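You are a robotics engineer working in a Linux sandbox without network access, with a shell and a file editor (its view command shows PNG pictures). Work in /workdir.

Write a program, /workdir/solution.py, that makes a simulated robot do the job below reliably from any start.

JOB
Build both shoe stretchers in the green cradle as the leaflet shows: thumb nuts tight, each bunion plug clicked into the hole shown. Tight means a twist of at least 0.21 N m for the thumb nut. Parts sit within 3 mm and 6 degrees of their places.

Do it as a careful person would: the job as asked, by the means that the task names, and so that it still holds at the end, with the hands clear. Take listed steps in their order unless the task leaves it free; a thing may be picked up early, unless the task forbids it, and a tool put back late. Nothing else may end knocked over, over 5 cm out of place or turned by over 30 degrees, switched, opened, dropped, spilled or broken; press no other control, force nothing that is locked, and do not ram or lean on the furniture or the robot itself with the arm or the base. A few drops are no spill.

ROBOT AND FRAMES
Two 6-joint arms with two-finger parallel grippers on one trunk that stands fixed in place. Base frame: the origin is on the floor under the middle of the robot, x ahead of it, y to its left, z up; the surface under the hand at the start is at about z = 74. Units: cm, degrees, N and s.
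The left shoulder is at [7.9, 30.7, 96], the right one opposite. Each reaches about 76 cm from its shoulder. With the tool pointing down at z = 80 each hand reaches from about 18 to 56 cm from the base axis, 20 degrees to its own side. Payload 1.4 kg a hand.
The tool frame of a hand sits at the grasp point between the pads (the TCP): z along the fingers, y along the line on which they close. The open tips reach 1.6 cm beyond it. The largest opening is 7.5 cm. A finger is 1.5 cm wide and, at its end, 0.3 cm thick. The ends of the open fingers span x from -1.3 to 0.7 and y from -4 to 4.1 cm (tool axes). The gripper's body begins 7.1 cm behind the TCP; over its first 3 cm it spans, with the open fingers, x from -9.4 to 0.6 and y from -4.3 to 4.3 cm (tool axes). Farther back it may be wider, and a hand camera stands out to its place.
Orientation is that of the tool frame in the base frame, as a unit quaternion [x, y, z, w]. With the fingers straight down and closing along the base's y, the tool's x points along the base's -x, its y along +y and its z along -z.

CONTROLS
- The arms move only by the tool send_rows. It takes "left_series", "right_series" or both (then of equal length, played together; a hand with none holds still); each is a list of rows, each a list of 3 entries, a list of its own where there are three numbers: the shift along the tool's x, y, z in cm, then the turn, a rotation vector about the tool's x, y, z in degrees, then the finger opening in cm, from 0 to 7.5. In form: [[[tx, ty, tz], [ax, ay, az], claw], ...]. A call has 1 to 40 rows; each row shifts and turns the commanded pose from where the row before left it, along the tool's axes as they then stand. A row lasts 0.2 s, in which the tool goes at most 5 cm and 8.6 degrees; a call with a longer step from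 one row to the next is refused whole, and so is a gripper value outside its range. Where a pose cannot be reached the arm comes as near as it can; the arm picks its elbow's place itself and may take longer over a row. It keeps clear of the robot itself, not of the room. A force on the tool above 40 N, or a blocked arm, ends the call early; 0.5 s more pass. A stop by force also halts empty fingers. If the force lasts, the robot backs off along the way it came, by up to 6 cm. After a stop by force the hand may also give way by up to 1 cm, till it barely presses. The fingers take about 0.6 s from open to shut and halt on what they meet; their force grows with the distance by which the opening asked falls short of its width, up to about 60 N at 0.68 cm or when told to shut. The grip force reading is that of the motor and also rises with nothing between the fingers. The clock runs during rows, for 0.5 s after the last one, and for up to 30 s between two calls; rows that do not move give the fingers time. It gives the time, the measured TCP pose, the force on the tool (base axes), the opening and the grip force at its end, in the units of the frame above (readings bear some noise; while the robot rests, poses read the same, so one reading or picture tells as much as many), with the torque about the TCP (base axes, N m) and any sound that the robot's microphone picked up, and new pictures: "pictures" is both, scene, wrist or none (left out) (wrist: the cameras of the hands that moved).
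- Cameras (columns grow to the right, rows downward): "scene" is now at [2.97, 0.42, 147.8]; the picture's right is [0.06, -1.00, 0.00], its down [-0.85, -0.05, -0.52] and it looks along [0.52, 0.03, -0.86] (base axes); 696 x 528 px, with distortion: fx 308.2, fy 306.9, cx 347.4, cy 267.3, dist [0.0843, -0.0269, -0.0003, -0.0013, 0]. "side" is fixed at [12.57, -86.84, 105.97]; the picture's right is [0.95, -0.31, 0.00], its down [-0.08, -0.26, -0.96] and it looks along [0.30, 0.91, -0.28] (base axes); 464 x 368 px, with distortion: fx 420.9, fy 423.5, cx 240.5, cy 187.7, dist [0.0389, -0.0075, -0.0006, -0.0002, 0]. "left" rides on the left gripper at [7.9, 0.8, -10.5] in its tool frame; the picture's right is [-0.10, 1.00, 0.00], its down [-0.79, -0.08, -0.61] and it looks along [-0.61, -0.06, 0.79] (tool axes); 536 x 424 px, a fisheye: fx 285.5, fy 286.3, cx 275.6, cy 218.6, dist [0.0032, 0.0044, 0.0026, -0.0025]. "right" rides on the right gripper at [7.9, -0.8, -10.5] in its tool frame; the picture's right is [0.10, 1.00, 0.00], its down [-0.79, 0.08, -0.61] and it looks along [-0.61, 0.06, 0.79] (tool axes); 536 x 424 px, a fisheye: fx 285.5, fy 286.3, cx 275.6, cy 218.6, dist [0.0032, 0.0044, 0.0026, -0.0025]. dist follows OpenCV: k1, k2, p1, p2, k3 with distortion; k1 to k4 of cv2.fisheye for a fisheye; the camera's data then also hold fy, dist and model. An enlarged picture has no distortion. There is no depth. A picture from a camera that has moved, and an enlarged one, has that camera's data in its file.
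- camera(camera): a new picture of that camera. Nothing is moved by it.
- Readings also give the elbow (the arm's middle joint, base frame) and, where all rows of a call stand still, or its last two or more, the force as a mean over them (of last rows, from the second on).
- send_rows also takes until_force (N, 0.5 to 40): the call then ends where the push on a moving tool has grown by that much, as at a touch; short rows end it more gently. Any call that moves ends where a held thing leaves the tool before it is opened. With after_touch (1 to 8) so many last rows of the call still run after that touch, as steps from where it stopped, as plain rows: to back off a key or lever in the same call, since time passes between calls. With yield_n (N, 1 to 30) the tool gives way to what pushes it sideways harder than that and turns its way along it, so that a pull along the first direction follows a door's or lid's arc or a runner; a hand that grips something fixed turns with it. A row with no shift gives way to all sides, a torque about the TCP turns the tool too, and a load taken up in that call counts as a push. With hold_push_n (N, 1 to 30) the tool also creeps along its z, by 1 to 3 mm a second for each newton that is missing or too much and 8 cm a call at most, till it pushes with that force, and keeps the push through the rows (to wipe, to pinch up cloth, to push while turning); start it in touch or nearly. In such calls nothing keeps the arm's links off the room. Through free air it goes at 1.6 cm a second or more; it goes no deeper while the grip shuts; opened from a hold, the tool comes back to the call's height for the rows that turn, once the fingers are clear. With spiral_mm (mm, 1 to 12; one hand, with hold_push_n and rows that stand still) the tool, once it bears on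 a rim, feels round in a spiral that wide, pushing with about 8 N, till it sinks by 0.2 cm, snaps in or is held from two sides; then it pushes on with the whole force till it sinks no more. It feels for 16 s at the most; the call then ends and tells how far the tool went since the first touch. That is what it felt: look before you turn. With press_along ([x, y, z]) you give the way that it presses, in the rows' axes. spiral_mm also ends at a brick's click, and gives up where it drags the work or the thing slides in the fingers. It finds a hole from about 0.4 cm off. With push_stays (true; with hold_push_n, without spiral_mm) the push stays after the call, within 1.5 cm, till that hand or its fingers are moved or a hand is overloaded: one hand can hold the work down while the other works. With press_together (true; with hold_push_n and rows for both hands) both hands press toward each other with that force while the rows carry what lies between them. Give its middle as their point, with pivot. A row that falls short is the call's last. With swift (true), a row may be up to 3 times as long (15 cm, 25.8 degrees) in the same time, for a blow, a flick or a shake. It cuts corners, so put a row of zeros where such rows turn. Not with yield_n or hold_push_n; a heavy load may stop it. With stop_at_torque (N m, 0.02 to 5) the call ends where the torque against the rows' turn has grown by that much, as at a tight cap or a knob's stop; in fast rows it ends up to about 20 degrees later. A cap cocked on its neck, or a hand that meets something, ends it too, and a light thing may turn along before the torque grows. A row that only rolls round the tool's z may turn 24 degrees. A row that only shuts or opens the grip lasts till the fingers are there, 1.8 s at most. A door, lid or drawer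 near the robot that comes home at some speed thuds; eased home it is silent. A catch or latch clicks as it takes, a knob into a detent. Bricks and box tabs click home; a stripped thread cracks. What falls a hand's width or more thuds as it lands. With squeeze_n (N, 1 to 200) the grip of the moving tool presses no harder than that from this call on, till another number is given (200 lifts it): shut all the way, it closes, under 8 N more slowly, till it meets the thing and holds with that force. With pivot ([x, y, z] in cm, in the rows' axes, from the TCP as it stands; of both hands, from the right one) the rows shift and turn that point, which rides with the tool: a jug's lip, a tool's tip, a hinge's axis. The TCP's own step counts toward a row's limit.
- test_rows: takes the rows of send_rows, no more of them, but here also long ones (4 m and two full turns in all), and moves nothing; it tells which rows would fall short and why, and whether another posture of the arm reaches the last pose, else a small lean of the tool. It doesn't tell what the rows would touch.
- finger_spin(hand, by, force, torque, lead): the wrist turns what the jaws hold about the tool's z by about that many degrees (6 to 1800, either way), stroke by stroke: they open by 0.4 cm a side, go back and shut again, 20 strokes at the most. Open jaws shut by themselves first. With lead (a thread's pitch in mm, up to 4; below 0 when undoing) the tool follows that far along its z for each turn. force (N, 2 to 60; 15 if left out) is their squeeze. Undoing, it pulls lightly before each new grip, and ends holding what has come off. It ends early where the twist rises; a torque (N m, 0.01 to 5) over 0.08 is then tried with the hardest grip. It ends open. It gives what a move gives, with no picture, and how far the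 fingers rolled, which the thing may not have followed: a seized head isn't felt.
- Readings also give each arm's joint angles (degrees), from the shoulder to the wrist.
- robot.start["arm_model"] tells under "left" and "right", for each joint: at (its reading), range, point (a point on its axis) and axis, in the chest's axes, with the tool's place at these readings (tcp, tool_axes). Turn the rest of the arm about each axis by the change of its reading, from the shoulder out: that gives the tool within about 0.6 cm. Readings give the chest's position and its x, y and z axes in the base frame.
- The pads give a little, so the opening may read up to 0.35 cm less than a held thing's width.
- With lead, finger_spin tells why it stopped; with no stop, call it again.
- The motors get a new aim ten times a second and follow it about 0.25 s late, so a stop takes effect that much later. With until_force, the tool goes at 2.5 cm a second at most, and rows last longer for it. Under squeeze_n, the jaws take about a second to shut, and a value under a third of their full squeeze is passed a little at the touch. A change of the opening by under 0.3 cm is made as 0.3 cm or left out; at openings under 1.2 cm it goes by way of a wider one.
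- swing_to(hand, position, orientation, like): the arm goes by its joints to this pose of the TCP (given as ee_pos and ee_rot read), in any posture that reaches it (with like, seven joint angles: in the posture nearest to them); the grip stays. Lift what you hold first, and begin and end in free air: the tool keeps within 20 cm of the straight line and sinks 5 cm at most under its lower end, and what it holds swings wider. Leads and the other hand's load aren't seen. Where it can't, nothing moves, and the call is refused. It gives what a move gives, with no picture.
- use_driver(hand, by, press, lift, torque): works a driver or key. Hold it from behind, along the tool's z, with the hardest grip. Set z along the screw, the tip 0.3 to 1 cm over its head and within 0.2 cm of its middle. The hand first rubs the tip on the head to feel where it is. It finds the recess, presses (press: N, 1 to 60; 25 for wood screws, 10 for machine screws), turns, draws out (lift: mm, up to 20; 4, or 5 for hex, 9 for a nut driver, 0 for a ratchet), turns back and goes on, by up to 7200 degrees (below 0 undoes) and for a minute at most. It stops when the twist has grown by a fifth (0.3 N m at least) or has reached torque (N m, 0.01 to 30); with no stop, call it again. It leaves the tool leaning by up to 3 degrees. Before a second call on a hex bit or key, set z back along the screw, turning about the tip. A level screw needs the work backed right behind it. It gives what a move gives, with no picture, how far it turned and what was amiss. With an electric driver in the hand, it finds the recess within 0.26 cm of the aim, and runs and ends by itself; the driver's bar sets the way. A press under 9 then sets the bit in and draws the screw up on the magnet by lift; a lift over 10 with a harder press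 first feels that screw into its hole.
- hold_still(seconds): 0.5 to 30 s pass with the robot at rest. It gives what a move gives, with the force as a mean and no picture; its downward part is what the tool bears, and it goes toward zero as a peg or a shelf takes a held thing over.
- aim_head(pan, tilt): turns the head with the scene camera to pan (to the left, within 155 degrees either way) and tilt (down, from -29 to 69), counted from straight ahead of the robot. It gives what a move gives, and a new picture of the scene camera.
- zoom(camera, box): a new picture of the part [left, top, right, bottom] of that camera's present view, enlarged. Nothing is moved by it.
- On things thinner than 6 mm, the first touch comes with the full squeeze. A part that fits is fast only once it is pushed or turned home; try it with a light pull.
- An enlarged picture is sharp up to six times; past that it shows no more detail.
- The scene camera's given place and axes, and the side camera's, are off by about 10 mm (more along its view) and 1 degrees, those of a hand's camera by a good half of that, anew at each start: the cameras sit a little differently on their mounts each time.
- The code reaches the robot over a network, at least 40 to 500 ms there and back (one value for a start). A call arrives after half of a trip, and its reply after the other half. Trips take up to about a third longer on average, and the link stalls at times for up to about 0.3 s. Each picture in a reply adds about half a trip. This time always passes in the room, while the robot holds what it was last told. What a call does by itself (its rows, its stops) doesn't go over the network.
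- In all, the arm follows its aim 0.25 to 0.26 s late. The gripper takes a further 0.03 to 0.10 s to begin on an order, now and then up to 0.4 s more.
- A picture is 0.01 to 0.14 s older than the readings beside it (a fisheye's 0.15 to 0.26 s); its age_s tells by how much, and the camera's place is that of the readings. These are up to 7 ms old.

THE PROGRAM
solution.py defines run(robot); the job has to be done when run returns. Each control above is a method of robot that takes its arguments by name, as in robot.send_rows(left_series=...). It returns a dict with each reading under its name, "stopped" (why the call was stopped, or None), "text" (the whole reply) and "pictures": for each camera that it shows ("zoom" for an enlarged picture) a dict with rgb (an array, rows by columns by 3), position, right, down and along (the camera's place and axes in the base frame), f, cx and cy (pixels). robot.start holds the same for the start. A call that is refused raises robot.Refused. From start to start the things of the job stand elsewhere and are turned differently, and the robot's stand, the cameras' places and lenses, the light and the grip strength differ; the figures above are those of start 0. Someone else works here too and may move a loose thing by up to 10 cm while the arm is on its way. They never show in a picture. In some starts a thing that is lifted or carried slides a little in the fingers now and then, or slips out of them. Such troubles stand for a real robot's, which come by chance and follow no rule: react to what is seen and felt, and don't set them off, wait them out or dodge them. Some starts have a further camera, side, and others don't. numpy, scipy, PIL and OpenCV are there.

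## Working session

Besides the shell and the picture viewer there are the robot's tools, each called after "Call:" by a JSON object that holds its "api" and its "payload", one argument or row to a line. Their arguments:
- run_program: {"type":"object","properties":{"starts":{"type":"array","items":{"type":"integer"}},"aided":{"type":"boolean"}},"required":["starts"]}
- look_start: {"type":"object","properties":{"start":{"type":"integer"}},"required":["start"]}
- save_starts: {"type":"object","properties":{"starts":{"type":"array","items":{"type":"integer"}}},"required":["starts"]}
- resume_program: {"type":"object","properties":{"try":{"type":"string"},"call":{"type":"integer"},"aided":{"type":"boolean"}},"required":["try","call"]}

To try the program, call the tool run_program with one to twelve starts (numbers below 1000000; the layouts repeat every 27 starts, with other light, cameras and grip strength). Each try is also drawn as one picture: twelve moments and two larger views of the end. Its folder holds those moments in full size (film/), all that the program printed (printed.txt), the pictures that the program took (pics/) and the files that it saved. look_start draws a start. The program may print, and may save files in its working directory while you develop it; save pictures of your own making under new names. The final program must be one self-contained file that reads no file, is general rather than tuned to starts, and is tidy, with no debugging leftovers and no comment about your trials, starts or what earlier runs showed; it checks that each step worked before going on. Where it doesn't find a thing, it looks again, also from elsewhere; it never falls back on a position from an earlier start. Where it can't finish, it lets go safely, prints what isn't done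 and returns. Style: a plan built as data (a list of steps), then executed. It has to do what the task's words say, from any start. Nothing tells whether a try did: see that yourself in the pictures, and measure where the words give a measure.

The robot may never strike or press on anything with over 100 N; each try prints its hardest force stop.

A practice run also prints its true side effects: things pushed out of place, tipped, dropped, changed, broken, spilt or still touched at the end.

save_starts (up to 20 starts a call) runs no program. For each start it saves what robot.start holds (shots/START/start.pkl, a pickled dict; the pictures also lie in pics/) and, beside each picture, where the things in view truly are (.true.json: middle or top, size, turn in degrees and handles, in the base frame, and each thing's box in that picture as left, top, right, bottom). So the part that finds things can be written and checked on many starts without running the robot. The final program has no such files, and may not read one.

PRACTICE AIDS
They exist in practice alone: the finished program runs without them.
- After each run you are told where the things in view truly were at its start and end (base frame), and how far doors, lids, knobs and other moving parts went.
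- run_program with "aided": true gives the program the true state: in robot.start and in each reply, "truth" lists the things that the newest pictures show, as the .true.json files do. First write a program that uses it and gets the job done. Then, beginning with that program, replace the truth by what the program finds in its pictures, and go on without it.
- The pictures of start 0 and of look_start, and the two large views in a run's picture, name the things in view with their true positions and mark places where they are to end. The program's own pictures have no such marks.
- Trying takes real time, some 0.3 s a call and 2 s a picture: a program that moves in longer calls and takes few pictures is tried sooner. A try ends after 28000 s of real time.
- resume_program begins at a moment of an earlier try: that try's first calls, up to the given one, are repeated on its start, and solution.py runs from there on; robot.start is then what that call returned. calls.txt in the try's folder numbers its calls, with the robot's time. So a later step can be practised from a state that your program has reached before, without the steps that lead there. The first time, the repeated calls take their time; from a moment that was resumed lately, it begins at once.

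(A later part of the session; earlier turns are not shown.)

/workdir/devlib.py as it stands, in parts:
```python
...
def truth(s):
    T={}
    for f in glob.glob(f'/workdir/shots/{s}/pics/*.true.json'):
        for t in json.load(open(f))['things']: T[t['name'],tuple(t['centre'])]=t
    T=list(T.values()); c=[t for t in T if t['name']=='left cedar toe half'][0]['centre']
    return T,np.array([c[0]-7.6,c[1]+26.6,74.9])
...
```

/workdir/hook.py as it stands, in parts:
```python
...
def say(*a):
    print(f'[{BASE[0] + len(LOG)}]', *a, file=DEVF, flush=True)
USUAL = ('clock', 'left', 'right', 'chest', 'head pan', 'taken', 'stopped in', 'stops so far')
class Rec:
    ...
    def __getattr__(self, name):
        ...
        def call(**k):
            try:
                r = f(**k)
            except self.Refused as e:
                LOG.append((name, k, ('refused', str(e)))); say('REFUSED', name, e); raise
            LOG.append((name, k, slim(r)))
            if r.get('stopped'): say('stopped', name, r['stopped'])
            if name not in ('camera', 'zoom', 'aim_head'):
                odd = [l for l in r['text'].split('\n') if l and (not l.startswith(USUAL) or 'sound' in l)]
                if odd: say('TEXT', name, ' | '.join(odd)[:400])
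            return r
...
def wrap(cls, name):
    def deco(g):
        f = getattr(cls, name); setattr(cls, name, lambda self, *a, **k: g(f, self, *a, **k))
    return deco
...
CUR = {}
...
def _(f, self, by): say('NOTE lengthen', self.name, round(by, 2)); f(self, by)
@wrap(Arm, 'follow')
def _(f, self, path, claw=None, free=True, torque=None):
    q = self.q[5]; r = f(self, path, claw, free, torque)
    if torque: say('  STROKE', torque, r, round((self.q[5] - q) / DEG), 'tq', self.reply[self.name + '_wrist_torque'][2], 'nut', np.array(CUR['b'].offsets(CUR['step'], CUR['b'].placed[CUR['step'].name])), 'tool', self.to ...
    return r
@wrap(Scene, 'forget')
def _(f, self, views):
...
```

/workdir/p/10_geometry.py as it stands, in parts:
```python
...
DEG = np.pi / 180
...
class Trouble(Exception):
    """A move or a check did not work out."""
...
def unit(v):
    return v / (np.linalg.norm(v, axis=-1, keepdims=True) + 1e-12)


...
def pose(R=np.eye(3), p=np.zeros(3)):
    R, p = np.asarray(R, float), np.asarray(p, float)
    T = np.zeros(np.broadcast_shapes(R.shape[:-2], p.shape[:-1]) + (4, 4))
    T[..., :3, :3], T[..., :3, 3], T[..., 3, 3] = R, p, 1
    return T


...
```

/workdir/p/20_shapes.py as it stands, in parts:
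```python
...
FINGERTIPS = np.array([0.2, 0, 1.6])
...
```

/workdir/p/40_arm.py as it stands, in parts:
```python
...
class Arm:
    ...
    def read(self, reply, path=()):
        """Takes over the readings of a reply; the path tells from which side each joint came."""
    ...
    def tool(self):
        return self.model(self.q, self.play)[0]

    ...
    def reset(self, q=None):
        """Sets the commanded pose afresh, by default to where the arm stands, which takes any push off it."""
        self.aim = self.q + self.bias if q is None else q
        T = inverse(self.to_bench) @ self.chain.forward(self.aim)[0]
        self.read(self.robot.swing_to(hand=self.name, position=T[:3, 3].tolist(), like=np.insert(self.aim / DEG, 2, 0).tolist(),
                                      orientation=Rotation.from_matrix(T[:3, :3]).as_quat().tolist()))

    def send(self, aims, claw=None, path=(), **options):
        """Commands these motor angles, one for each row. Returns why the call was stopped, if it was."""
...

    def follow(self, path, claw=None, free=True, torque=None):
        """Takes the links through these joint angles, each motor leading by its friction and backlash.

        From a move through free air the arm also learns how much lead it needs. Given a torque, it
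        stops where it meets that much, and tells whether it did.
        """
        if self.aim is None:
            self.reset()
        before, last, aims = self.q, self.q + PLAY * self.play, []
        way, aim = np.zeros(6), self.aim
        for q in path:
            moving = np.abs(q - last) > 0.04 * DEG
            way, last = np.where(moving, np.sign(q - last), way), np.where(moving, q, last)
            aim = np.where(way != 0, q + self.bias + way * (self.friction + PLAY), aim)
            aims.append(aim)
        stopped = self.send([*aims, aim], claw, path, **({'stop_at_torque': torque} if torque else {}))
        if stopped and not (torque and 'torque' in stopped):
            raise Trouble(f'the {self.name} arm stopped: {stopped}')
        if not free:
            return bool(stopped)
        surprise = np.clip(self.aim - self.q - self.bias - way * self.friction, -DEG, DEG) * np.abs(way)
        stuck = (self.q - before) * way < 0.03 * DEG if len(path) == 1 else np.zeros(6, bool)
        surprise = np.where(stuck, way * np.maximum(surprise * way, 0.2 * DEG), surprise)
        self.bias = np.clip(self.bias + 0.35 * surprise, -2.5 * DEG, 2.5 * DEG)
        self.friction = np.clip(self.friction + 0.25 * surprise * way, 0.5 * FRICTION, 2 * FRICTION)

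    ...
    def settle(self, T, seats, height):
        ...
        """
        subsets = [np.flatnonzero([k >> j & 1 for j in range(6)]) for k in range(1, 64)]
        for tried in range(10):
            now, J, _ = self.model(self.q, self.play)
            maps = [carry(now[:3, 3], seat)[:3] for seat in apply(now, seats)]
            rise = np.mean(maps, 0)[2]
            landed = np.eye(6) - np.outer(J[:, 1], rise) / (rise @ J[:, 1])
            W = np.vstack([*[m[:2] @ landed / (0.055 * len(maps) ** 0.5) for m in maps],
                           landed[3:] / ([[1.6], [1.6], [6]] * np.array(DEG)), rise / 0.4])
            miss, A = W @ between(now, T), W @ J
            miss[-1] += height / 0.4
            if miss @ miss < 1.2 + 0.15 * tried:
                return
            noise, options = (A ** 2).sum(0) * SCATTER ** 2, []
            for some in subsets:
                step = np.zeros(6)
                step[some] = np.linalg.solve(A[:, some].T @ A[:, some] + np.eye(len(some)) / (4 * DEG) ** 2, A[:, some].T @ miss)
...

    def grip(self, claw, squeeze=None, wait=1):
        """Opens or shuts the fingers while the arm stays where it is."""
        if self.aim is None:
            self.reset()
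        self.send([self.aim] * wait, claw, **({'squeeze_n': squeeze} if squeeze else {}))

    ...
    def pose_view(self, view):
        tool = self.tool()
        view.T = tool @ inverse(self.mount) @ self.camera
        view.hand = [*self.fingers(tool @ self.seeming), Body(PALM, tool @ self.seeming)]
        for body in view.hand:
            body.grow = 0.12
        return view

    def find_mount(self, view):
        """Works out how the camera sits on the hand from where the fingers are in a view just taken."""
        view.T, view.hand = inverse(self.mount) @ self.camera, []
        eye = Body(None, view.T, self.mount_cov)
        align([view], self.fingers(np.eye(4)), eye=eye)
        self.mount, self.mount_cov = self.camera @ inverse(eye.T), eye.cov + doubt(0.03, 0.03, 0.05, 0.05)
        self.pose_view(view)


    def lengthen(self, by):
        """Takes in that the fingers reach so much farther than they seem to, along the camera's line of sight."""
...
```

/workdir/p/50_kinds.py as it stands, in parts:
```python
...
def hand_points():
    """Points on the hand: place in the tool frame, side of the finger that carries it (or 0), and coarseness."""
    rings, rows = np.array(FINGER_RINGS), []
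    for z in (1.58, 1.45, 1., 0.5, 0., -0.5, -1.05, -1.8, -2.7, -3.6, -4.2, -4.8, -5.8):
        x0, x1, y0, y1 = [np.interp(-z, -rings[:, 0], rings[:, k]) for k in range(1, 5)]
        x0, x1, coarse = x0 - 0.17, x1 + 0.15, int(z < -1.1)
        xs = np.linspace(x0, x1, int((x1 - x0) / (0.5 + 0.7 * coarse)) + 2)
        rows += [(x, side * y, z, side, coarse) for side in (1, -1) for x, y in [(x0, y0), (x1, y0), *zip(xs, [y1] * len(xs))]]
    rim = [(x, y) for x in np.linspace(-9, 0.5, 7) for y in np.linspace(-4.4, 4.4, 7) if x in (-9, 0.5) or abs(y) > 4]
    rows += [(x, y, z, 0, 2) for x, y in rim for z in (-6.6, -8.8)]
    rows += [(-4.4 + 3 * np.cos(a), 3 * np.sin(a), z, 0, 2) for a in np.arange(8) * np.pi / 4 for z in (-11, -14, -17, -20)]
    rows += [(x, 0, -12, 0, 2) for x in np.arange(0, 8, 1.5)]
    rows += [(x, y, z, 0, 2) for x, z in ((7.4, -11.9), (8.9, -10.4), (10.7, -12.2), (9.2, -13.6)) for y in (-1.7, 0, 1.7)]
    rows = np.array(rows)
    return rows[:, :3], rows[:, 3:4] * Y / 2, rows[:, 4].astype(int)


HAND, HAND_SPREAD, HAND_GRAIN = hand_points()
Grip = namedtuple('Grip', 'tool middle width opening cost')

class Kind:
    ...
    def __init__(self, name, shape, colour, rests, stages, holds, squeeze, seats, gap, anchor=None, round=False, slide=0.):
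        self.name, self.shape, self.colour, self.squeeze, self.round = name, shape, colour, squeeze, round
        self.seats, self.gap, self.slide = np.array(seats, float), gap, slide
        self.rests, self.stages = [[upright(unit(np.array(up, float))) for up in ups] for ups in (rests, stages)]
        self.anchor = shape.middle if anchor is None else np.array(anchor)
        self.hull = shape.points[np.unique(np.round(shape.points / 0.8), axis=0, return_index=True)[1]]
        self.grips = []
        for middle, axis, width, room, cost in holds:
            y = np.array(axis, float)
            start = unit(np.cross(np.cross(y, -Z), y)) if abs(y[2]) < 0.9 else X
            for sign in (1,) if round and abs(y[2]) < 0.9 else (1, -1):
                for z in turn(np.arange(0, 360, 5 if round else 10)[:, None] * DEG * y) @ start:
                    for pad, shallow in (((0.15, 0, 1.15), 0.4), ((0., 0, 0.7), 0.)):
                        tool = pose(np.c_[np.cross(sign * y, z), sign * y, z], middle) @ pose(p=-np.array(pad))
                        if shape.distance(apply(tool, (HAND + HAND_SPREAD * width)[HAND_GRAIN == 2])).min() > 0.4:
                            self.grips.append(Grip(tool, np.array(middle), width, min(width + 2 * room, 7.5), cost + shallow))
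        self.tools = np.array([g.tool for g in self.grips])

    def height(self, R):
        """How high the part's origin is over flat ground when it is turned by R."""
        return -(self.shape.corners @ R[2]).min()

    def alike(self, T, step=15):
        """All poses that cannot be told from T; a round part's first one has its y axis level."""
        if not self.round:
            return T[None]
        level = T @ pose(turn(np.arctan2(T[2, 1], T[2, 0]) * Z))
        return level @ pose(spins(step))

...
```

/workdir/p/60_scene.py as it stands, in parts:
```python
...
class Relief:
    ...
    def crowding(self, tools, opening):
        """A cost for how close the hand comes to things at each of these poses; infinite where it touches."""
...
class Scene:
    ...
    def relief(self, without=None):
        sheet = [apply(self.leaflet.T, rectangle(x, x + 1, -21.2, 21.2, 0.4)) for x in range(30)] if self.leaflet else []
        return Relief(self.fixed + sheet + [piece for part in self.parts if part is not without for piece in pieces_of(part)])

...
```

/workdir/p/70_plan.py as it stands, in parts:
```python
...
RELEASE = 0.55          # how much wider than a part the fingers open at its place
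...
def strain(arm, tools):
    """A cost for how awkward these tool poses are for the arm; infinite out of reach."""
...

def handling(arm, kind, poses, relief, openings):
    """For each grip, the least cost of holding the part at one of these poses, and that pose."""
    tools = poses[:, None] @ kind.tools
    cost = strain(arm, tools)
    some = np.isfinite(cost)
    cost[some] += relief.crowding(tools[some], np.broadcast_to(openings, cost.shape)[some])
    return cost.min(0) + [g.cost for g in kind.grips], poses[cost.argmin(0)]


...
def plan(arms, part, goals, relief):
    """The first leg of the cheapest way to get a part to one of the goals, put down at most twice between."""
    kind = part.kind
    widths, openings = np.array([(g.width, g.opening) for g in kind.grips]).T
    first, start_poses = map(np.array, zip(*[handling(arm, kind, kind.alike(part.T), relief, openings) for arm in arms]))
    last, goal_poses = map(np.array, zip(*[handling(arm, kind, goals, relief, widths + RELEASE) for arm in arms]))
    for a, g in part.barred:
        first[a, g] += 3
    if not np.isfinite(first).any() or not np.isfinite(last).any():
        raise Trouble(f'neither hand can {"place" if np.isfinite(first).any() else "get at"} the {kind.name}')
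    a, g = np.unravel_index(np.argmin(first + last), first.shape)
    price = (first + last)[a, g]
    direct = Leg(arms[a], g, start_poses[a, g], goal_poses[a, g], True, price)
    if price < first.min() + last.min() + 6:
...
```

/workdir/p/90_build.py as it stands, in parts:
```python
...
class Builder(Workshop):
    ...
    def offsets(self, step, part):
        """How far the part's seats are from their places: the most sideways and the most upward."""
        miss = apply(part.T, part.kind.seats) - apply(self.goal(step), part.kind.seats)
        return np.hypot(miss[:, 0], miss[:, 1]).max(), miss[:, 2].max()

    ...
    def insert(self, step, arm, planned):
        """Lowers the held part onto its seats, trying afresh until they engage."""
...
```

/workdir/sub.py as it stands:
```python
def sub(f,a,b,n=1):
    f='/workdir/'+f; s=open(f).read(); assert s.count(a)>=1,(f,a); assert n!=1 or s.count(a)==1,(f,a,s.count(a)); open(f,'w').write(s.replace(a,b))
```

View /workdir/start0/pics/000_scene.png

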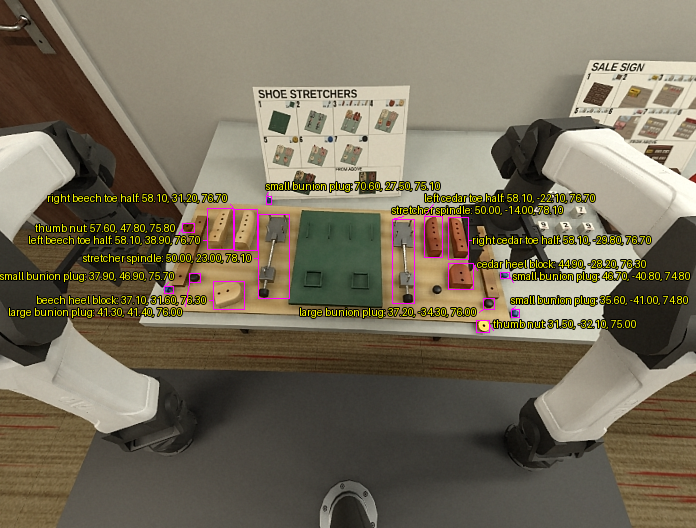

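```bash
cd /workdir && ./sm 031_start0 170 | tail -130; cat e14.py
```

```text
[1268] TEXT send_rows stops so far: 1
[1269] TEXT send_rows stops so far: 1
[1270] TEXT send_rows stops so far: 1
[1273] TEXT send_rows stops so far: 1
[1276] TEXT send_rows stops so far: 1
[1278] examined small bunion p [-12.54  42.56   0.86] tilt  90.4 yaw   75.3 m 0.60 n 231
[1278] pick small bunion p [-12.54  42.56   0.86] tilt  90.4 yaw   75.3 m 0.60 n 231 left STAGE [-7.58 16.21  0.8 ] price 15.3 lean 10 5 mid [0.  0.  0.3]
[1279] TEXT send_rows stops so far: 1
[1281] TEXT send_rows stops so far: 1
[1283] TEXT send_rows stops so far: 1
[1285] TEXT send_rows stops so far: 1
[1286] TEXT send_rows stops so far: 1
[1288] TEXT send_rows stops so far: 1
[1290] TEXT send_rows stops so far: 1
[1291] TEXT send_rows stops so far: 1
[1292] TEXT send_rows stops so far: 1
[1293] let go small bunion p [-7.48 16.49  0.65] tilt  91.5 yaw   74.7 m 0.79 n 41 [16.15 -4.12]
[1294] TEXT send_rows stops so far: 1
[1297] TEXT send_rows stops so far: 1
[1299] examined small bunion p [-7.55 16.54  0.82] tilt  90.2 yaw   75.7 m 0.54 n 199
[1299] pick small bunion p [-7.55 16.54  0.82] tilt  90.2 yaw   75.7 m 0.54 n 199 left final price 4.0 lean 25 65 mid [0.  0.  0.8]
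[1300] TEXT send_rows stops so far: 1
[1302] TEXT send_rows stops so far: 1
[1304] TEXT send_rows stops so far: 1
[1306] TEXT send_rows stops so far: 1
[1308] TEXT send_rows stops so far: 1
[1309] TEXT send_rows stops so far: 1
[1311] TEXT send_rows stops so far: 1
[1312] TEXT send_rows stops so far: 1
[1314] TEXT send_rows stops so far: 1
[1316] TEXT send_rows stops so far: 1
[1317] TEXT send_rows stops so far: 1
[1318] TEXT send_rows stops so far: 1
[1319] TEXT send_rows stops so far: 1
[1320] TEXT send_rows stops so far: 1
s5 [1322] TEXT send_rows stops so far: 1
[1323] TEXT send_rows stops so far: 1
[1324] TEXT send_rows stops so far: 1
s3 [1325] TEXT send_rows stops so far: 1
[1325]   SINK 1.64 -> None [-0.18  0.1  -1.01 -0.05  1.    0.05] [0.4, -0.1, 2.1]
[1327] TEXT send_rows stops so far: 1
[1327]   PUSH 4 -> None [ 0.01  0.05 -0.23  0.22  0.23  0.05] [-1.2, -0.3, 2.1]
[1328] TEXT send_rows stops so far: 1
[1328]   PUSH 10 -> None [-0.    0.01 -0.02  0.01  0.08 -0.05] [-3.9, 0.1, 1.9]
[1329] TEXT send_rows stops so far: 1
[1329]   PUSH 16 -> None [ 0.01  0.   -0.04 -0.08 -0.17  0.02] [-1.8, 0.0, 2.2]
[1330] TEXT send_rows stops so far: 1
[1330]   PUSH 22 -> None [-0.   -0.01 -0.04 -0.03  0.07 -0.05] [-3.9, 0.3, 2.3]
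[1331] TEXT send_rows stops so far: 1
[1332] TEXT send_rows stops so far: 1
[1333] let go small bunion p [3.81 4.03 5.99] tilt   1.7 yaw  -29.7 m 0.76 n 37 [0.08 0.1 ]
[1334] TEXT send_rows stops so far: 1
[1336] TEXT send_rows stops so far: 1
[1338] TEXT send_rows stops so far: 1
[1339] TEXT send_rows stops so far: 1
[1340] TEXT send_rows stops so far: 1
[1341] TEXT send_rows stops so far: 1
[1342] TEXT send_rows stops so far: 1
[1343] TEXT send_rows stops so far: 1
s6 [1344] TEXT send_rows stops so far: 1
[1344]   SINK 1.01 -> None [-0.21  0.07 -0.48  0.25  0.72 -0.02] [-5.2, 2.9, 2.3]
[1345] TEXT send_rows stops so far: 1
[1345]   PUSH 10 -> None [ 0.07 -0.05  0.02  0.05  0.21  0.23] [4.2, -2.3, 3.5]
[1346] TEXT send_rows heard: snap | stops so far: 1
[1346]   PUSH 16 -> None [-0.06  0.06 -0.14  0.06  0.1   0.08] [1.2, -1.3, 3.8]
[1347] TEXT send_rows stops so far: 1
[1348] ===== small bunion plug in the right cedar toe half clock 2711.7
[1349] TEXT send_rows stops so far: 1
[1352] TEXT send_rows stops so far: 1
[1354] examined small bunion p [19.9  23.18  0.24] tilt 154.2 yaw -153.5 m 0.60 n 207
[1354] NOTE TROUBLE neither hand can get at the small bunion plug | plan < leg < bring < do
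[1355] TEXT swing_to stops so far: 1
[1356] TEXT send_rows stops so far: 1
[1357] TEXT send_rows stops so far: 1
[1358] TEXT send_rows stops so far: 1
[1361] TEXT send_rows stops so far: 1
[1364] TEXT send_rows stops so far: 1
[1366] examined small bunion p [19.9  23.18  0.24] tilt 152.4 yaw -159.0 m 0.56 n 203
[1366] NOTE TROUBLE neither hand can get at the small bunion plug | plan < leg < bring < do
[1367] TEXT swing_to stops so far: 1
[1368] TEXT send_rows stops so far: 1
[1369] TEXT send_rows stops so far: 1
[1370] TEXT send_rows stops so far: 1
[1373] TEXT send_rows stops so far: 1
[1376] TEXT send_rows stops so far: 1
[1378] examined small bunion p [19.88 23.16  0.23] tilt 153.8 yaw -155.9 m 0.56 n 216
[1378] NOTE TROUBLE neither hand can get at the small bunion plug | plan < leg < bring < do
[1379] TEXT swing_to stops so far: 1
[1380] TEXT send_rows stops so far: 1
[1381] TEXT send_rows stops so far: 1
[1382] TEXT send_rows stops so far: 1
[1385] TEXT send_rows stops so far: 1
[1388] TEXT send_rows stops so far: 1
[1390] examined small bunion p [19.87 23.16  0.22] tilt 153.7 yaw -155.1 m 0.56 n 232
[1390] NOTE TROUBLE neither hand can get at the small bunion plug | plan < leg < bring < do
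[1391] TEXT swing_to stops so far: 1
[1392] TEXT send_rows stops so far: 1
[1393] TEXT send_rows stops so far: 1
[1394] TEXT send_rows stops so far: 1
[1397] TEXT send_rows stops so far: 1
[1400] TEXT send_rows stops so far: 1
[1402] examined small bunion p [19.94 23.18  0.26] tilt 151.7 yaw -161.4 m 0.57 n 200
[1402] NOTE TROUBLE neither hand can get at the small bunion plug | plan < leg < bring < do
[1403] TEXT swing_to stops so far: 1
[1404] TEXT send_rows stops so far: 1
[1405] TEXT send_rows stops so far: 1
[1406] TEXT send_rows stops so far: 1
[1409] TEXT send_rows stops so far: 1
[1412] TEXT send_rows stops so far: 1
[1414] examined small bunion p [19.89 23.17  0.23] tilt 153.5 yaw -157.8 m 0.58 n 213
[1414] NOTE TROUBLE neither hand can get at the small bunion plug | plan < leg < bring < do
[1415] TEXT swing_to stops so far: 1
[1416] TEXT send_rows stops so far: 1
[1417] TEXT send_rows stops so far: 1
[1418] TEXT send_rows stops so far: 1
[1421] TEXT send_rows stops so far: 1
[1424] TEXT send_rows stops so far: 1
[1426] examined small bunion p [19.91 23.16  0.23] tilt 154.0 yaw -154.3 m 0.60 n 208
[1426] NOTE TROUBLE neither hand can get at the small bunion plug | plan < leg < bring < do
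[1427] TEXT swing_to stops so far: 1
[1428] TEXT send_rows stops so far: 1
[1429] TEXT send_rows stops so far: 1
[1430] TEXT send_rows stops so far: 1
[1433] TEXT send_rows stops so far: 1
[1436] TEXT send_rows stops so far: 1
[1438] examined small bunion p [19.91 23.16  0.22] tilt 153.9 yaw -154.5 m 0.57 n 216
[1438] NOTE TROUBLE neither hand can get at the small bunion plug | plan < leg < bring < do
    CUR['step'] = step; CUR['b'] = self; say('=====', step.name, 'clock', self.arms[0].reply['clock']); save_state(self); return f(self, step)
    raise Trouble(f'gave up on the {step.name}')
<run_path>.Trouble: gave up on the small bunion plug in the right cedar toe half
def run(robot):
    robot = Rec(robot)
    try:
        steps = leaflet_steps(); b = load_state('/workdir/runs/031_start0/st/379.pkl', robot); BASE[0] = 448
        step = CUR['step'] = steps[8]; CUR['b'] = b; arm = b.arms[0]
        arm.read(robot.start); arm.aim = None; arm.claw = arm.width; b.parked.discard(arm)
        b.lift(arm)
        top = b.goal(steps[10])[:3, 3] + (-.7, .3, 0)
        for lean in (35, 52):
            R = spins(10) @ turn(-lean * DEG * Y) @ DOWN; tip = FINGERTIPS + .55 * X
            tools = pose(R, top - R @ tip); T = tools[np.argmin(strain(arm, tools) + b.scene.relief().crowding(shift(0, 0, .4) @ tools, 0))]
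            rd = lambda: (arm.reply['left_ft_force'], 'tip', apply(arm.tool(), tip) - top, 'lead', (arm.aim - arm.q) / DEG if arm.aim is not None else None)
            def start():
                b.travel(arm, shift(0, 0, 1.5) @ T, 0); b.look(arm); arm.move(shift(0, 0, .5) @ T, step=.5); arm.sink(1., tip); say('NOTE lean', lean, *rd())
            start()
            for force in (8, 14, 20, 26):
                now_, J, _ = arm.model(arm.q, arm.play); lead = -force * carry(now_[:3, 3], apply(now_, tip))[2] @ J / STIFFNESS; a0 = arm.aim
                st = arm.send([a0 + s * lead for s in (.15, .3, .5, .7, .85, 1, 1, 1)]); say('NOTE', force, st, *rd())
                if st: break
                arm.send([a0 + s * lead for s in (.7, .4, .15, 0)])
            b.lift(arm, 2); start()
            for force in (14, 25):
                if arm.aim is None: arm.reset()
                st = arm.send([arm.aim] * 15, hold_push_n=force, press_along=(-arm.tool()[2, :3]).tolist()); arm.aim = None
                say('NOTE hold', force, st, *rd(), arm.reply['clock'])
            b.lift(arm, 2)
    except Exception:
        say(traceback.format_exc()); print(traceback.format_exc()[-300:])
    dump(robot)
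```

```bash
cd /workdir && grep -E "STROKE|=====" runs/031_start0/dev.txt | head -50 | cut -c1-150; cat e13.py; grep NOTE runs/032_start0/dev.txt | cut -c1-200 | head -60
```

```text
[379] ===== beech thumb nut clock 594.5
[385]   STROKE 0.2 False -202 tq 0.09 nut [0.03 0.52] tool [-0.05 -0.03  1.26]
[392]   STROKE 0.2 True -3 tq -0.07 nut [0.05 0.45] tool [0.12 0.05 1.3 ]
[399]   STROKE 0.42 False -53 tq 0.07 nut [0.07 0.47] tool [ 0.05 -0.    0.94]
[405]   STROKE 0.2 False -202 tq 0.11 nut [0.05 0.47] tool [0.06 0.04 1.2 ]
[412]   STROKE 0.2 False -202 tq 0.06 nut [0.06 0.39] tool [-0.05  0.04  0.82]
[419]   STROKE 0.2 False -202 tq 0.06 nut [0.05 0.36] tool [0.15 0.11 1.28]
[426]   STROKE 0.2 False -203 tq 0.05 nut [0.06 0.28] tool [0.01 0.08 0.99]
[431]   STROKE 0.2 False -202 tq 0.09 nut [0.06 0.23] tool [0.02 0.07 1.18]
[436]   STROKE 0.2 False -202 tq 0.08 nut [0.07 0.15] tool [-0.06  0.01  1.25]
[441]   STROKE 0.2 False -202 tq 0.05 nut [0.08 0.11] tool [-0.03 -0.02  1.05]
[446]   STROKE 0.2 False -202 tq 0.07 nut [0.09 0.01] tool [-0.01 -0.02  1.15]
[453]   STROKE 0.2 True -189 tq -0.09 nut [ 0.08 -0.03] tool [-0.14 -0.22  1.25]
[461]   STROKE 0.42 True -2 tq 0.02 nut [ 0.09 -0.08] tool [0.08 0.15 1.38]
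[467]   STROKE 0.42 False -53 tq 0.23 nut [ 0.05 -0.02] tool [0.24 0.1  1.24]
[474]   STROKE 0.42 False -52 tq 0.38 nut [ 0.05 -0.05] tool [0.22 0.05 1.25]
[481]   STROKE 0.42 False -51 tq 0.47 nut [ 0.05 -0.04] tool [0.39 0.11 1.15]
[488]   STROKE 0.42 True -8 tq 0.04 nut [ 0.07 -0.04] tool [0.13 0.22 1.25]
[495]   STROKE 0.42 False -51 tq 0.54 nut [ 0.08 -0.05] tool [0.42 0.16 1.14]
[502]   STROKE 0.42 False -50 tq 0.63 nut [ 0.07 -0.05] tool [0.38 0.11 1.36]
[509]   STROKE 0.42 False -50 tq 0.71 nut [ 0.07 -0.05] tool [0.38 0.08 1.11]
[516]   STROKE 0.42 False -51 tq 0.63 nut [ 0.07 -0.05] tool [0.36 0.07 1.14]
[523]   STROKE 0.42 True -23 tq -0.04 nut [ 0.06 -0.04] tool [0.17 0.09 1.42]
[531]   STROKE 0.42 True -25 tq -0.03 nut [ 0.07 -0.04] tool [0.25 0.17 1.19]
[534] ===== cedar thumb nut clock 1037.6
[540]   STROKE 0.2 False -205 tq 0.07 nut [0.  0.6] tool [-0.02  0.04  0.96]
[547]   STROKE 0.2 False -204 tq 0.05 nut [0.02 0.52] tool [0.06 0.05 1.2 ]
[554]   STROKE 0.2 False -204 tq 0.04 nut [0.03 0.46] tool [0.   0.03 1.16]
[561]   STROKE 0.2 False -204 tq 0.01 nut [0.01 0.38] tool [-0.03  0.05  1.23]
[567]   STROKE 0.2 False -205 tq 0.08 nut [0.02 0.33] tool [0.12 0.06 1.19]
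[574]   STROKE 0.2 False -204 tq 0.06 nut [0.03 0.25] tool [-0.01  0.03  1.32]
[581]   STROKE 0.2 False -204 tq 0.05 nut [0.03 0.2 ] tool [-0.04  0.1   1.36]
[588]   STROKE 0.2 False -205 tq 0.01 nut [0.04 0.15] tool [-0.02  0.14  1.38]
[594]   STROKE 0.2 False -205 tq 0.08 nut [0.02 0.1 ] tool [-0.06  0.11  1.31]
[600]   STROKE 0.2 False -205 tq 0.11 nut [0.02 0.04] tool [-0.02  0.15  1.28]
[607]   STROKE 0.2 True -11 tq -0.08 nut [ 0.01 -0.  ] tool [0.15 0.17 1.43]
[614]   STROKE 0.42 False -53 tq 0.22 nut [0.01 0.04] tool [ 0.32 -0.01  1.09]
[619]   STROKE 0.42 False -53 tq 0.17 nut [0.01 0.02] tool [ 0.4  -0.02  1.21]
[626]   STROKE 0.42 False -53 tq 0.31 nut [0.01 0.03] tool [ 0.31 -0.09  0.96]
[633]   STROKE 0.42 False -52 tq 0.44 nut [0.02 0.03] tool [ 0.36 -0.08  0.96]
[640]   STROKE 0.42 False -52 tq 0.49 nut [0.01 0.01] tool [ 0.44 -0.06  0.96]
[647]   STROKE 0.42 False -52 tq 0.55 nut [ 0.02 -0.01] tool [ 0.5  -0.08  0.97]
[654]   STROKE 0.42 True -17 tq 0.01 nut [ 0.04 -0.  ] tool [ 0.08 -0.17  0.93]
[662]   STROKE 0.42 False -50 tq 0.68 nut [ 0.04 -0.02] tool [0.43 0.01 1.27]
[667]   STROKE 0.42 False -51 tq 0.77 nut [ 0.02 -0.02] tool [ 0.51 -0.04  1.27]
[674]   STROKE 0.42 False -51 tq 0.6 nut [ 0.01 -0.01] tool [ 0.43 -0.05  0.83]
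[681]   STROKE 0.42 False -51 tq 0.51 nut [ 0.02 -0.01] tool [ 0.43 -0.04  0.85]
[688]   STROKE 0.42 False -51 tq 0.51 nut [0.01 0.  ] tool [ 0.46 -0.05  0.97]
[695]   STROKE 0.42 False -52 tq 0.47 nut [0.02 0.02] tool [ 0.44 -0.13  0.79]
[709]   STROKE 0.2 False -201 tq 0.64 nut [ 0.03 -0.01] tool [-0.15 -0.02  1.21]
def run(robot):
    robot = Rec(robot)
    try:
        steps = leaflet_steps(); b = load_state('/workdir/runs/031_start0/st/379.pkl', robot); BASE[0] = 448
        step = CUR['step'] = steps[8]; CUR['b'] = b; arm = b.arms[0]; nut = b.placed[step.name]
        arm.read(robot.start); arm.aim = None; arm.claw = arm.width; b.parked.discard(arm)
        nut.T[2, 3] = b.goal(step)[2, 3] + .02
        ring = lambda up, R: pose(R, nut.T[:3, 3] + up * Z - R @ (0.15, 0, 1.15))
        R = spins(6)[::-1] @ DOWN; R = R[longest_run(arm, ring(0, R), b.scene.relief(nut))]
        def true():
            r = robot.camera(camera='left'); return [(t['centre'][2], t.get('turn', t.get('turned'))) if 0 else {k: v for k, v in t.items() if k in ('centre', 'turn_deg', 'turn', 'yaw', 'yaw_deg')} for t in r['truth'] if t['name'] == 'thumb nut' and t['centre'][1] > 5]
        arm.grip(4.2, wait=2); b.look(arm)
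        say('NOTE keys', [t for t in robot.camera(camera='left')['truth'] if t['name'] == 'thumb nut'])
        for squeeze, span in ((35, 12), (35, 12), (35, 12), (35, 12), (35, 12), (35, 12), (35, 12), (60, 12), (60, 12)):
            arm.move(ring(.4, R[4]), free=False); b.look(arm); arm.move(ring(.1, R[4]), step=.6, free=False)
            arm.grip(0, squeeze, 5); q = arm.q[5]; out = []
            say('NOTE grip', squeeze, arm.width, true())
            for k in range(4, 4 + span, 3):
                arm.follow([arm.joints(T) for T in ring(-.05, R[k + 1:k + 4])], free=False)
                say('NOTE   turned', round((arm.q[5] - q) / DEG), 'tq', arm.reply['left_wrist_torque'][2], 'lead', round((arm.aim - arm.q - arm.bias)[5] / DEG, 2), arm.reply['left_ft_force'], true() if k >= span else '')
            arm.grip(4.2, wait=2)
    except Exception:
        say(traceback.format_exc()); print(traceback.format_exc()[-300:])
    dump(robot)
[452] NOTE keys [{'name': 'thumb nut', 'centre': [41.1, -1.6, 82.8], 'size': [2.8, 2.8, 1.8], 'yaw': 109.0, 'tilt': 0, 'foot_top_z': [81.9, 83.7]}, {'name': 'thumb nut', 'centre': [41.2, 10.7, 82.2], 
[457] NOTE grip 35 2.68 [{'centre': [41.2, 10.7, 82.2], 'yaw': -14.0}]
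[458] NOTE   turned -17 tq 0.08 lead -0.57 [-5.7, 3.7, 0.5] 
[459] NOTE   turned -34 tq 0.06 lead -0.66 [-3.1, 2.8, 0.3] 
[460] NOTE   turned -50 tq 0.11 lead -0.86 [-5.4, 3.1, -0.8] 
[462] NOTE   turned -66 tq 0.06 lead -0.76 [-5.3, 3.7, -0.4] [{'centre': [41.2, 10.7, 82.2], 'yaw': -86.0}]
[468] NOTE grip 35 2.67 [{'centre': [41.1, 10.8, 82.2], 'yaw': -86.0}]
[469] NOTE   turned -17 tq 0.1 lead -0.98 [-6.2, 3.0, -0.9] 
[470] NOTE   turned -34 tq 0.08 lead -0.76 [-4.3, 2.1, -1.2] 
[471] NOTE   turned -50 tq 0.06 lead -0.96 [-4.8, 3.3, 0.0] 
[473] NOTE   turned -66 tq 0.08 lead -0.84 [-4.8, 2.9, -1.4] [{'centre': [41.1, 10.7, 82.2], 'yaw': -155.0}]
[479] NOTE grip 35 2.69 [{'centre': [41.1, 10.8, 82.2], 'yaw': -155.0}]
[480] NOTE   turned -17 tq 0.06 lead -1.13 [-4.2, 4.2, 0.2] 
[481] NOTE   turned -33 tq 0.14 lead -1.28 [-6.8, 3.5, -0.8] 
[482] NOTE   turned -48 tq 0.36 lead -2.89 [-5.0, 3.0, 0.0] 
[484] NOTE   turned -65 tq 0.32 lead -2.36 [-4.3, 2.9, -0.8] [{'centre': [41.1, 10.8, 82.2], 'yaw': 164.0}]
[490] NOTE grip 35 2.66 [{'centre': [41.1, 10.7, 82.2], 'yaw': 164.0}]
[491] NOTE   turned -16 tq 0.19 lead -1.61 [-6.3, 2.3, 0.9] 
[492] NOTE   turned -31 tq 0.36 lead -3.12 [-5.4, 2.5, 1.8] 
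[493] NOTE   turned -50 tq 0.14 lead -1.36 [-1.9, 1.8, 2.0] 
[495] NOTE   turned -65 tq 0.3 lead -2.57 [-1.7, 1.1, 0.9] [{'centre': [41.1, 10.8, 82.2], 'yaw': 162.0}]
[501] NOTE grip 35 2.66 [{'centre': [41.2, 10.8, 82.2], 'yaw': 162.0}]
[502] NOTE   turned -16 tq 0.23 lead -2.14 [-5.0, 1.9, -0.3] 
[503] NOTE   turned -32 tq 0.42 lead -3.11 [-6.1, 3.5, -1.1] 
[504] NOTE   turned -50 tq 0.09 lead -1.3 [-4.2, 2.3, -0.3] 
[506] NOTE   turned -64 tq 0.39 lead -2.97 [-7.8, 5.7, -1.2] [{'centre': [41.2, 10.8, 82.2], 'yaw': 161.0}]
[512] NOTE grip 35 2.66 [{'centre': [41.2, 10.8, 82.2], 'yaw': 161.0}]
[513] NOTE   turned -16 tq 0.25 lead -1.87 [-4.2, 1.6, -1.1] 
[514] NOTE   turned -32 tq 0.49 lead -3.06 [-8.9, 3.4, -0.4] 
[515] NOTE   turned -50 tq 0.13 lead -1.38 [-6.1, 4.1, -0.7] 
[517] NOTE   turned -65 tq 0.34 lead -2.68 [-7.0, 4.6, -0.4] [{'centre': [41.2, 10.8, 82.2], 'yaw': 160.0}]
[523] NOTE grip 35 2.63 [{'centre': [41.1, 10.8, 82.2], 'yaw': 160.0}]
[524] NOTE   turned -16 tq 0.26 lead -2.28 [-4.9, 3.5, 0.0] 
[525] NOTE   turned -32 tq 0.41 lead -2.97 [-5.1, 3.2, -0.6] 
[526] NOTE   turned -49 tq 0.14 lead -1.6 [-4.9, 1.9, -0.7] 
[528] NOTE   turned -64 tq 0.41 lead -3.02 [-4.2, 3.2, -0.9] [{'centre': [41.1, 10.8, 82.2], 'yaw': 159.0}]
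[534] NOTE grip 60 2.62 [{'centre': [41.1, 10.8, 82.2], 'yaw': 158.0}]
[535] NOTE   turned -13 tq 0.71 lead -4.87 [-5.5, 3.5, 0.7] 
[536] NOTE   turned -33 tq 0.15 lead -2.0 [-5.2, 2.6, -1.2] 
[537] NOTE   turned -48 tq 0.58 lead -3.7 [-5.2, 3.3, 0.4] 
[539] NOTE   turned -64 tq 0.41 lead -3.09 [-4.5, 3.8, -0.3] [{'centre': [41.2, 10.8, 82.2], 'yaw': 150.0}]
[545] NOTE grip 60 2.67 [{'centre': [41.1, 10.8, 82.2], 'yaw': 150.0}]
[546] NOTE   turned -14 tq 0.63 lead -4.5 [-4.3, 2.5, -0.3] 
[547] NOTE   turned -33 tq 0.08 lead -1.51 [-5.4, 2.0, -1.0] 
[548] NOTE   turned -47 tq 0.64 lead -4.19 [-8.2, 5.6, -0.7] 
[550] NOTE   turned -65 tq 0.23 lead -2.2 [-3.0, 2.4, 0.1] [{'centre': [41.2, 10.8, 82.2], 'yaw': 149.0}]
```

```bash
cd /workdir && cat > t17.py <<'EOF'
exec(open('devlib.py').read())
for s in range(17):
    T,o=truth(s)
    print(s,'origin',o[:2])
    for name in ('small bunion plug','large bunion plug','thumb nut'):
        print('    ',name[:5],' '.join(f"({t['centre'][0]-o[0]:.1f},{t['centre'][1]-o[1]:.1f},{t['centre'][2]-o[2]:.1f} t{t['tilt']:.0f} y{t['yaw']:.0f})" for t in T if t['name']==name))
EOF
python3 t17.py
```

```text
0 origin [50.5  4.5]
     small (20.1,23.0,0.2 t154 y-8) (-12.6,42.4,0.8 t90 y-17) (-3.8,-45.3,-0.1 t90 y-131) (-14.9,-45.5,-0.1 t90 y-109)
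     large (-9.2,36.9,1.1 t0 y-60) (-13.3,-38.8,1.1 t0 y93)
     thumb (7.1,43.3,0.9 t0 y-92) (-19.0,-36.6,0.1 t12 y-165)
1 origin [50.5  9.5]
     small (17.9,21.0,0.8 t90 y-95) (10.4,43.2,0.8 t90 y-150) (-9.8,-35.9,0.8 t90 y-105) (-2.6,-36.4,0.8 t90 y-170)
     large (-5.3,24.5,1.1 t0 y-76) (14.2,-43.5,1.1 t0 y99)
     thumb (-18.9,29.4,0.4 t48 y51) (-18.8,-15.2,0.4 t52 y137)
2 origin [50.5 14.5]
     small (-16.3,38.8,0.8 t90 y63) (-10.0,45.2,-0.1 t90 y33) (-13.0,-30.0,0.8 t90 y164) (-17.2,-26.7,0.8 t90 y153)
     large (-18.5,44.4,0.2 t0 y126) (0.6,-43.1,1.1 t0 y-156)
     thumb (3.2,45.4,0.0 t0 y-48) (-18.8,-31.4,0.4 t54 y-25)
3 origin [40.5  9.5]
     small (10.3,43.6,0.8 t90 y-51) (-17.4,30.9,0.8 t90 y-104) (-16.6,-37.8,0.8 t90 y9) (12.9,-40.0,0.8 t90 y-100)
     large (-16.3,25.3,1.1 t0 y27) (-12.8,-43.7,1.1 t0 y3)
     thumb (-7.0,43.4,0.9 t0 y130) (-16.8,-41.6,0.9 t0 y-88)
4 origin [50.5 19.5]
     small (-19.3,24.4,-0.1 t90 y147) (-14.1,45.0,-0.1 t90 y-171) (-17.4,-32.2,0.8 t90 y46) (-6.8,-46.7,-0.1 t90 y64)
     large (-6.1,43.6,1.1 t0 y-18) (-14.1,-26.3,1.1 t0 y-146)
     thumb (-17.6,39.9,0.9 t0 y44) (19.0,-28.0,0.1 t12 y-179)
5 origin [45.5 14.5]
     small (5.2,43.4,0.8 t90 y172) (12.4,40.8,0.8 t90 y-5) (-3.3,-36.3,0.8 t90 y-89) (12.6,-43.5,0.8 t90 y-2)
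     large (-17.3,18.5,1.1 t0 y-159) (-17.8,-22.2,1.1 t0 y-122)
     thumb (-19.0,27.1,0.1 t12 y-7) (17.0,-40.6,0.9 t0 y-15)
6 origin [50.5 19.5]
     small (-19.4,19.4,0.2 t152 y143) (-18.8,26.7,-0.1 t90 y-145) (-7.5,-50.1,-0.1 t90 y11) (-19.2,-20.7,-0.1 t90 y157)
     large (-6.6,35.3,1.1 t0 y62) (-15.3,-26.6,1.1 t0 y-58)
     thumb (6.5,45.5,0.5 t90 y-176) (-14.7,-40.4,0.9 t0 y104)
7 origin [50.5 24.5]
     small (16.9,33.1,0.8 t90 y21) (-19.1,26.4,-0.1 t90 y95) (17.2,-19.4,0.8 t90 y77) (-17.6,-43.6,0.8 t90 y55)
     large (-18.3,19.0,0.2 t0 y-177) (3.2,-43.9,1.1 t0 y56)
     thumb (-16.7,42.4,0.9 t0 y-129) (18.8,-37.0,0.4 t53 y68)
8 origin [45.5 19.5]
     small (-4.7,38.0,0.8 t90 y-126) (14.0,40.4,0.8 t90 y-115) (-5.8,-36.7,0.8 t90 y-161) (-4.6,-23.8,0.8 t90 y137)
     large (-18.4,44.8,0.2 t0 y-88) (7.2,-37.3,1.1 t90 y179)
     thumb (-14.6,37.4,0.9 t0 y81) (-15.7,-42.1,0.9 t0 y-89)
9 origin [40.5 19.5]
     small (-3.8,31.5,0.8 t90 y170) (-19.5,27.7,-0.1 t90 y-115) (16.6,-33.4,0.8 t90 y172) (-1.4,-50.1,-0.1 t90 y92)
     large (5.2,45.3,0.2 t0 y62) (-15.9,-43.6,1.1 t0 y163)
     thumb (-10.3,24.7,0.9 t0 y133) (-11.0,-36.9,0.9 t0 y-139)
10 origin [50.5  4.5]
     small (10.4,43.6,0.8 t90 y-138) (13.6,38.8,0.8 t90 y-92) (17.6,-43.5,0.8 t90 y142) (-15.3,-34.1,0.8 t90 y120)
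     large (-17.8,41.6,1.1 t0 y57) (-10.8,-34.5,1.1 t0 y-15)
     thumb (-0.4,43.5,0.9 t0 y67) (-15.0,-40.5,0.9 t0 y68)
11 origin [50.5 14.5]
     small (-6.2,46.9,-0.1 t90 y95) (-12.0,36.8,0.8 t90 y24) (-0.9,-43.1,0.8 t90 y57) (17.2,-22.1,0.8 t90 y-145)
     large (-13.9,43.1,1.1 t0 y95) (-16.9,-44.8,0.2 t0 y173)
     thumb (-19.1,35.1,0.5 t90 y-90) (-12.6,-29.9,0.9 t0 y-71)
12 origin [55.5 14.5]
     small (-13.4,34.9,0.8 t90 y-176) (-13.5,42.5,0.8 t90 y-167) (-14.6,-41.2,0.8 t90 y-172) (4.6,-45.0,-0.1 t90 y-19)
     large (-2.8,29.0,1.1 t0 y130) (-12.4,-32.4,1.1 t0 y-72)
     thumb (-16.7,24.4,0.9 t0 y-16) (-16.9,-26.3,0.9 t0 y-1)
13 origin [50.5 19.5]
     small (-7.9,36.7,0.8 t90 y77) (-1.7,24.3,0.8 t90 y-115) (-16.8,-43.5,0.8 t90 y71) (15.4,-45.3,-0.1 t90 y18)
     large (-2.7,30.4,1.1 t0 y-53) (-19.5,-12.1,0.2 t0 y-175)
     thumb (18.8,24.9,0.4 t55 y-75) (-14.6,-36.7,0.9 t0 y170)
14 origin [45.5 19.5]
     small (-4.6,30.2,0.8 t90 y11) (10.4,43.5,0.8 t90 y-3) (25.5,-27.4,-0.1 t90 y136) (-10.0,-31.4,0.8 t90 y157)
     large (-19.4,17.5,0.2 t0 y146) (-16.9,-42.7,1.1 t0 y-78)
     thumb (-17.8,42.0,0.9 t0 y-164) (-15.4,-32.0,0.9 t0 y41)
15 origin [40.5  4.5]
     small (-16.6,26.3,0.8 t90 y-33) (-8.8,23.6,0.8 t90 y114) (-0.1,-37.7,0.8 t90 y91) (16.8,-23.4,0.8 t90 y-13)
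     large (-9.3,36.1,1.1 t0 y-45) (3.2,-44.7,0.2 t0 y13)
     thumb (-17.7,38.5,0.9 t0 y26) (-8.5,-45.9,0.0 t0 y30)
16 origin [55.5 19.5]
     small (-2.4,28.3,0.8 t90 y-2) (-9.7,36.1,0.8 t90 y-38) (18.8,-30.4,0.2 t180 y152) (-12.5,-37.5,0.8 t90 y-117)
     large (-5.6,24.7,1.1 t0 y-114) (-4.1,-36.0,1.1 t0 y2)
     thumb (-16.9,26.3,0.9 t0 y143) (-19.2,-36.8,0.5 t90 y-90)
```

```bash
cd /workdir && cp -r p p_bak2 && cat > /tmp/ed.py <<'EOF'
import sys; sys.path.insert(0,'/workdir')
from sub import sub
# ---- arm
sub('p/40_arm.py','''    def follow(self, path, claw=None, free=True, torque=None):
        """Takes the links through these joint angles, each motor leading by its friction and backlash.

        From a move through free air the arm also learns how much lead it needs. Given a torque, it
        stops where it meets that much, and tells whether it did.
        """''','''    def follow(self, path, claw=None, free=True):
        """Takes the links through these joint angles, each motor leading by its friction and backlash.

        From a move through free air the arm also learns how much lead it needs.
        """''')
sub('p/40_arm.py','''        stopped = self.send([*aims, aim], claw, path, **({'stop_at_torque': torque} if torque else {}))
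        if stopped and not (torque and 'torque' in stopped):
            raise Trouble(f'the {self.name} arm stopped: {stopped}')
        if not free:
            return bool(stopped)
''','''        stopped = self.send([*aims, aim], claw, path)
        if stopped:
            raise Trouble(f'the {self.name} arm stopped: {stopped}')
        if not free:
            return
''')
sub('p/40_arm.py','''landed[3:] / ([[1.6], [1.6], [6]] * np.array(DEG)), rise / 0.4])''','''landed[3:] / ([[1.6], [1.6], [1 + 5 * T[2, 2] ** 2]] * np.array(DEG)), rise / 0.4])''')
sub('p/40_arm.py','''    def grip(self, claw''','''    def bear(self, force):
        """Bears down by the robot's own force control, which pushes harder than the motors' lead but less straight."""
        if self.aim is None:
            self.reset()
        self.send([self.aim] * 15, hold_push_n=force, press_along=(-self.tool()[2, :3]).tolist())
        self.aim = None

    def grip(self, claw''')
sub('p/40_arm.py','''        self.pose_view(view)


    def lengthen''','''        self.pose_view(view)

    def lengthen''')
# ---- kinds
sub('p/50_kinds.py','''((7.4, -11.9), (8.9, -10.4), (10.7, -12.2), (9.2, -13.6)) for y in (-1.7, 0, 1.7)]''','''((7.4, -11.9), (8.9, -9.8), (10.7, -12.2), (9.2, -13.6)) for y in (-2.4, -0.8, 0.8, 2.4)]''')
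sub('p/50_kinds.py','''                    for pad, shallow in (((0.15, 0, 1.15), 0.4), ((0., 0, 0.7), 0.)):''','''                    for pad, shallow in PADS[:2 + 2 * round]:''')
sub('p/50_kinds.py','''Grip = namedtuple''','''PADS = [((0., 0, 0.7), 0.), ((0.15, 0, 1.15), 0.4), ((0.3, 0, 1.3), 0.9), ((0.5, 0, 1.42), 2.5)]     # points to grip with, and their cost
Grip = namedtuple''')
# ---- plan
sub('p/70_plan.py','''def handling(arm, kind, poses, relief, openings):
    """For each grip, the least cost of holding the part at one of these poses, and that pose."""
    tools = poses[:, None] @ kind.tools
    cost = strain(arm, tools)
    some = np.isfinite(cost)
    cost[some] += relief.crowding(tools[some], np.broadcast_to(openings, cost.shape)[some])
''','''def blindness(arm, tools, relief):
    """A cost for how poorly the hand's camera sees what lies at the fingertips: at a flat slant, or not at all."""
    eyes, tips = tools[:, :3] @ arm.camera[:, 3], tools[:, :3] @ np.r_[FINGERTIPS, 1]
    way = tips[:, None] + (eyes - tips)[:, None] * np.linspace(0.2, 1, 12)[:, None]
    slant = np.arccos(unit(eyes - tips)[:, 2]) / DEG
    return (np.maximum(0, slant - 50) / 22) ** 2 + 4 * (way[..., 2] < relief.height(way, 4) + 0.5).any(1)


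def handling(arm, kind, poses, relief, openings, care):
    """For each grip, the least cost of holding the part at one of these poses, and that pose."""
    tools = poses[:, None] @ kind.tools
    cost = strain(arm, tools)
    some = np.isfinite(cost)
    cost[some] += relief.crowding(tools[some], np.broadcast_to(openings, cost.shape)[some]) + care * blindness(arm, tools[some], relief)
''')
sub('p/70_plan.py','''kind.alike(part.T), relief, openings) for''','''kind.alike(part.T), relief, openings, 0.3) for''')
sub('p/70_plan.py','''relief, widths + RELEASE) for''','''relief, widths + RELEASE, 1.) for''')
# ---- hook
sub('hook.py','''@wrap(Arm, 'follow')
def _(f, self, path, claw=None, free=True, torque=None):
    q = self.q[5]; r = f(self, path, claw, free, torque)
    if torque: say('  STROKE', torque, r, round((self.q[5] - q) / DEG), 'tq', self.reply[self.name + '_wrist_torque'][2], 'nut', np.array(CUR['b'].offsets(CUR['step'], CUR['b'].placed[CUR['step'].name])), 'tool', self.tool()[:3, 3] - CUR['b'].placed[CUR['step'].name].T[:3, 3])
    return r
''','''@wrap(Builder, 'stroke')
def _(f, self, arm, *a):
    q = self.arms[0].q[5], self.arms[1].q[5]; r = f(self, arm, *a)
    say('  STROKE', a[1:], 'felt', r, round((arm.q[5] - q[self.arms.index(arm)]) / DEG), 'nut', np.array(self.offsets(CUR['step'], self.placed[CUR['step'].name])))
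    return r
''')
sub('hook.py',"(not l.startswith(USUAL) or 'sound' in l)","(not l.startswith(USUAL) or 'sound' in l)")
EOF
python3 /tmp/ed.py; grep -n "stops so far" hook.py
```

```text
10:USUAL = ('clock', 'left', 'right', 'chest', 'head pan', 'taken', 'stopped in', 'stops so far')
```

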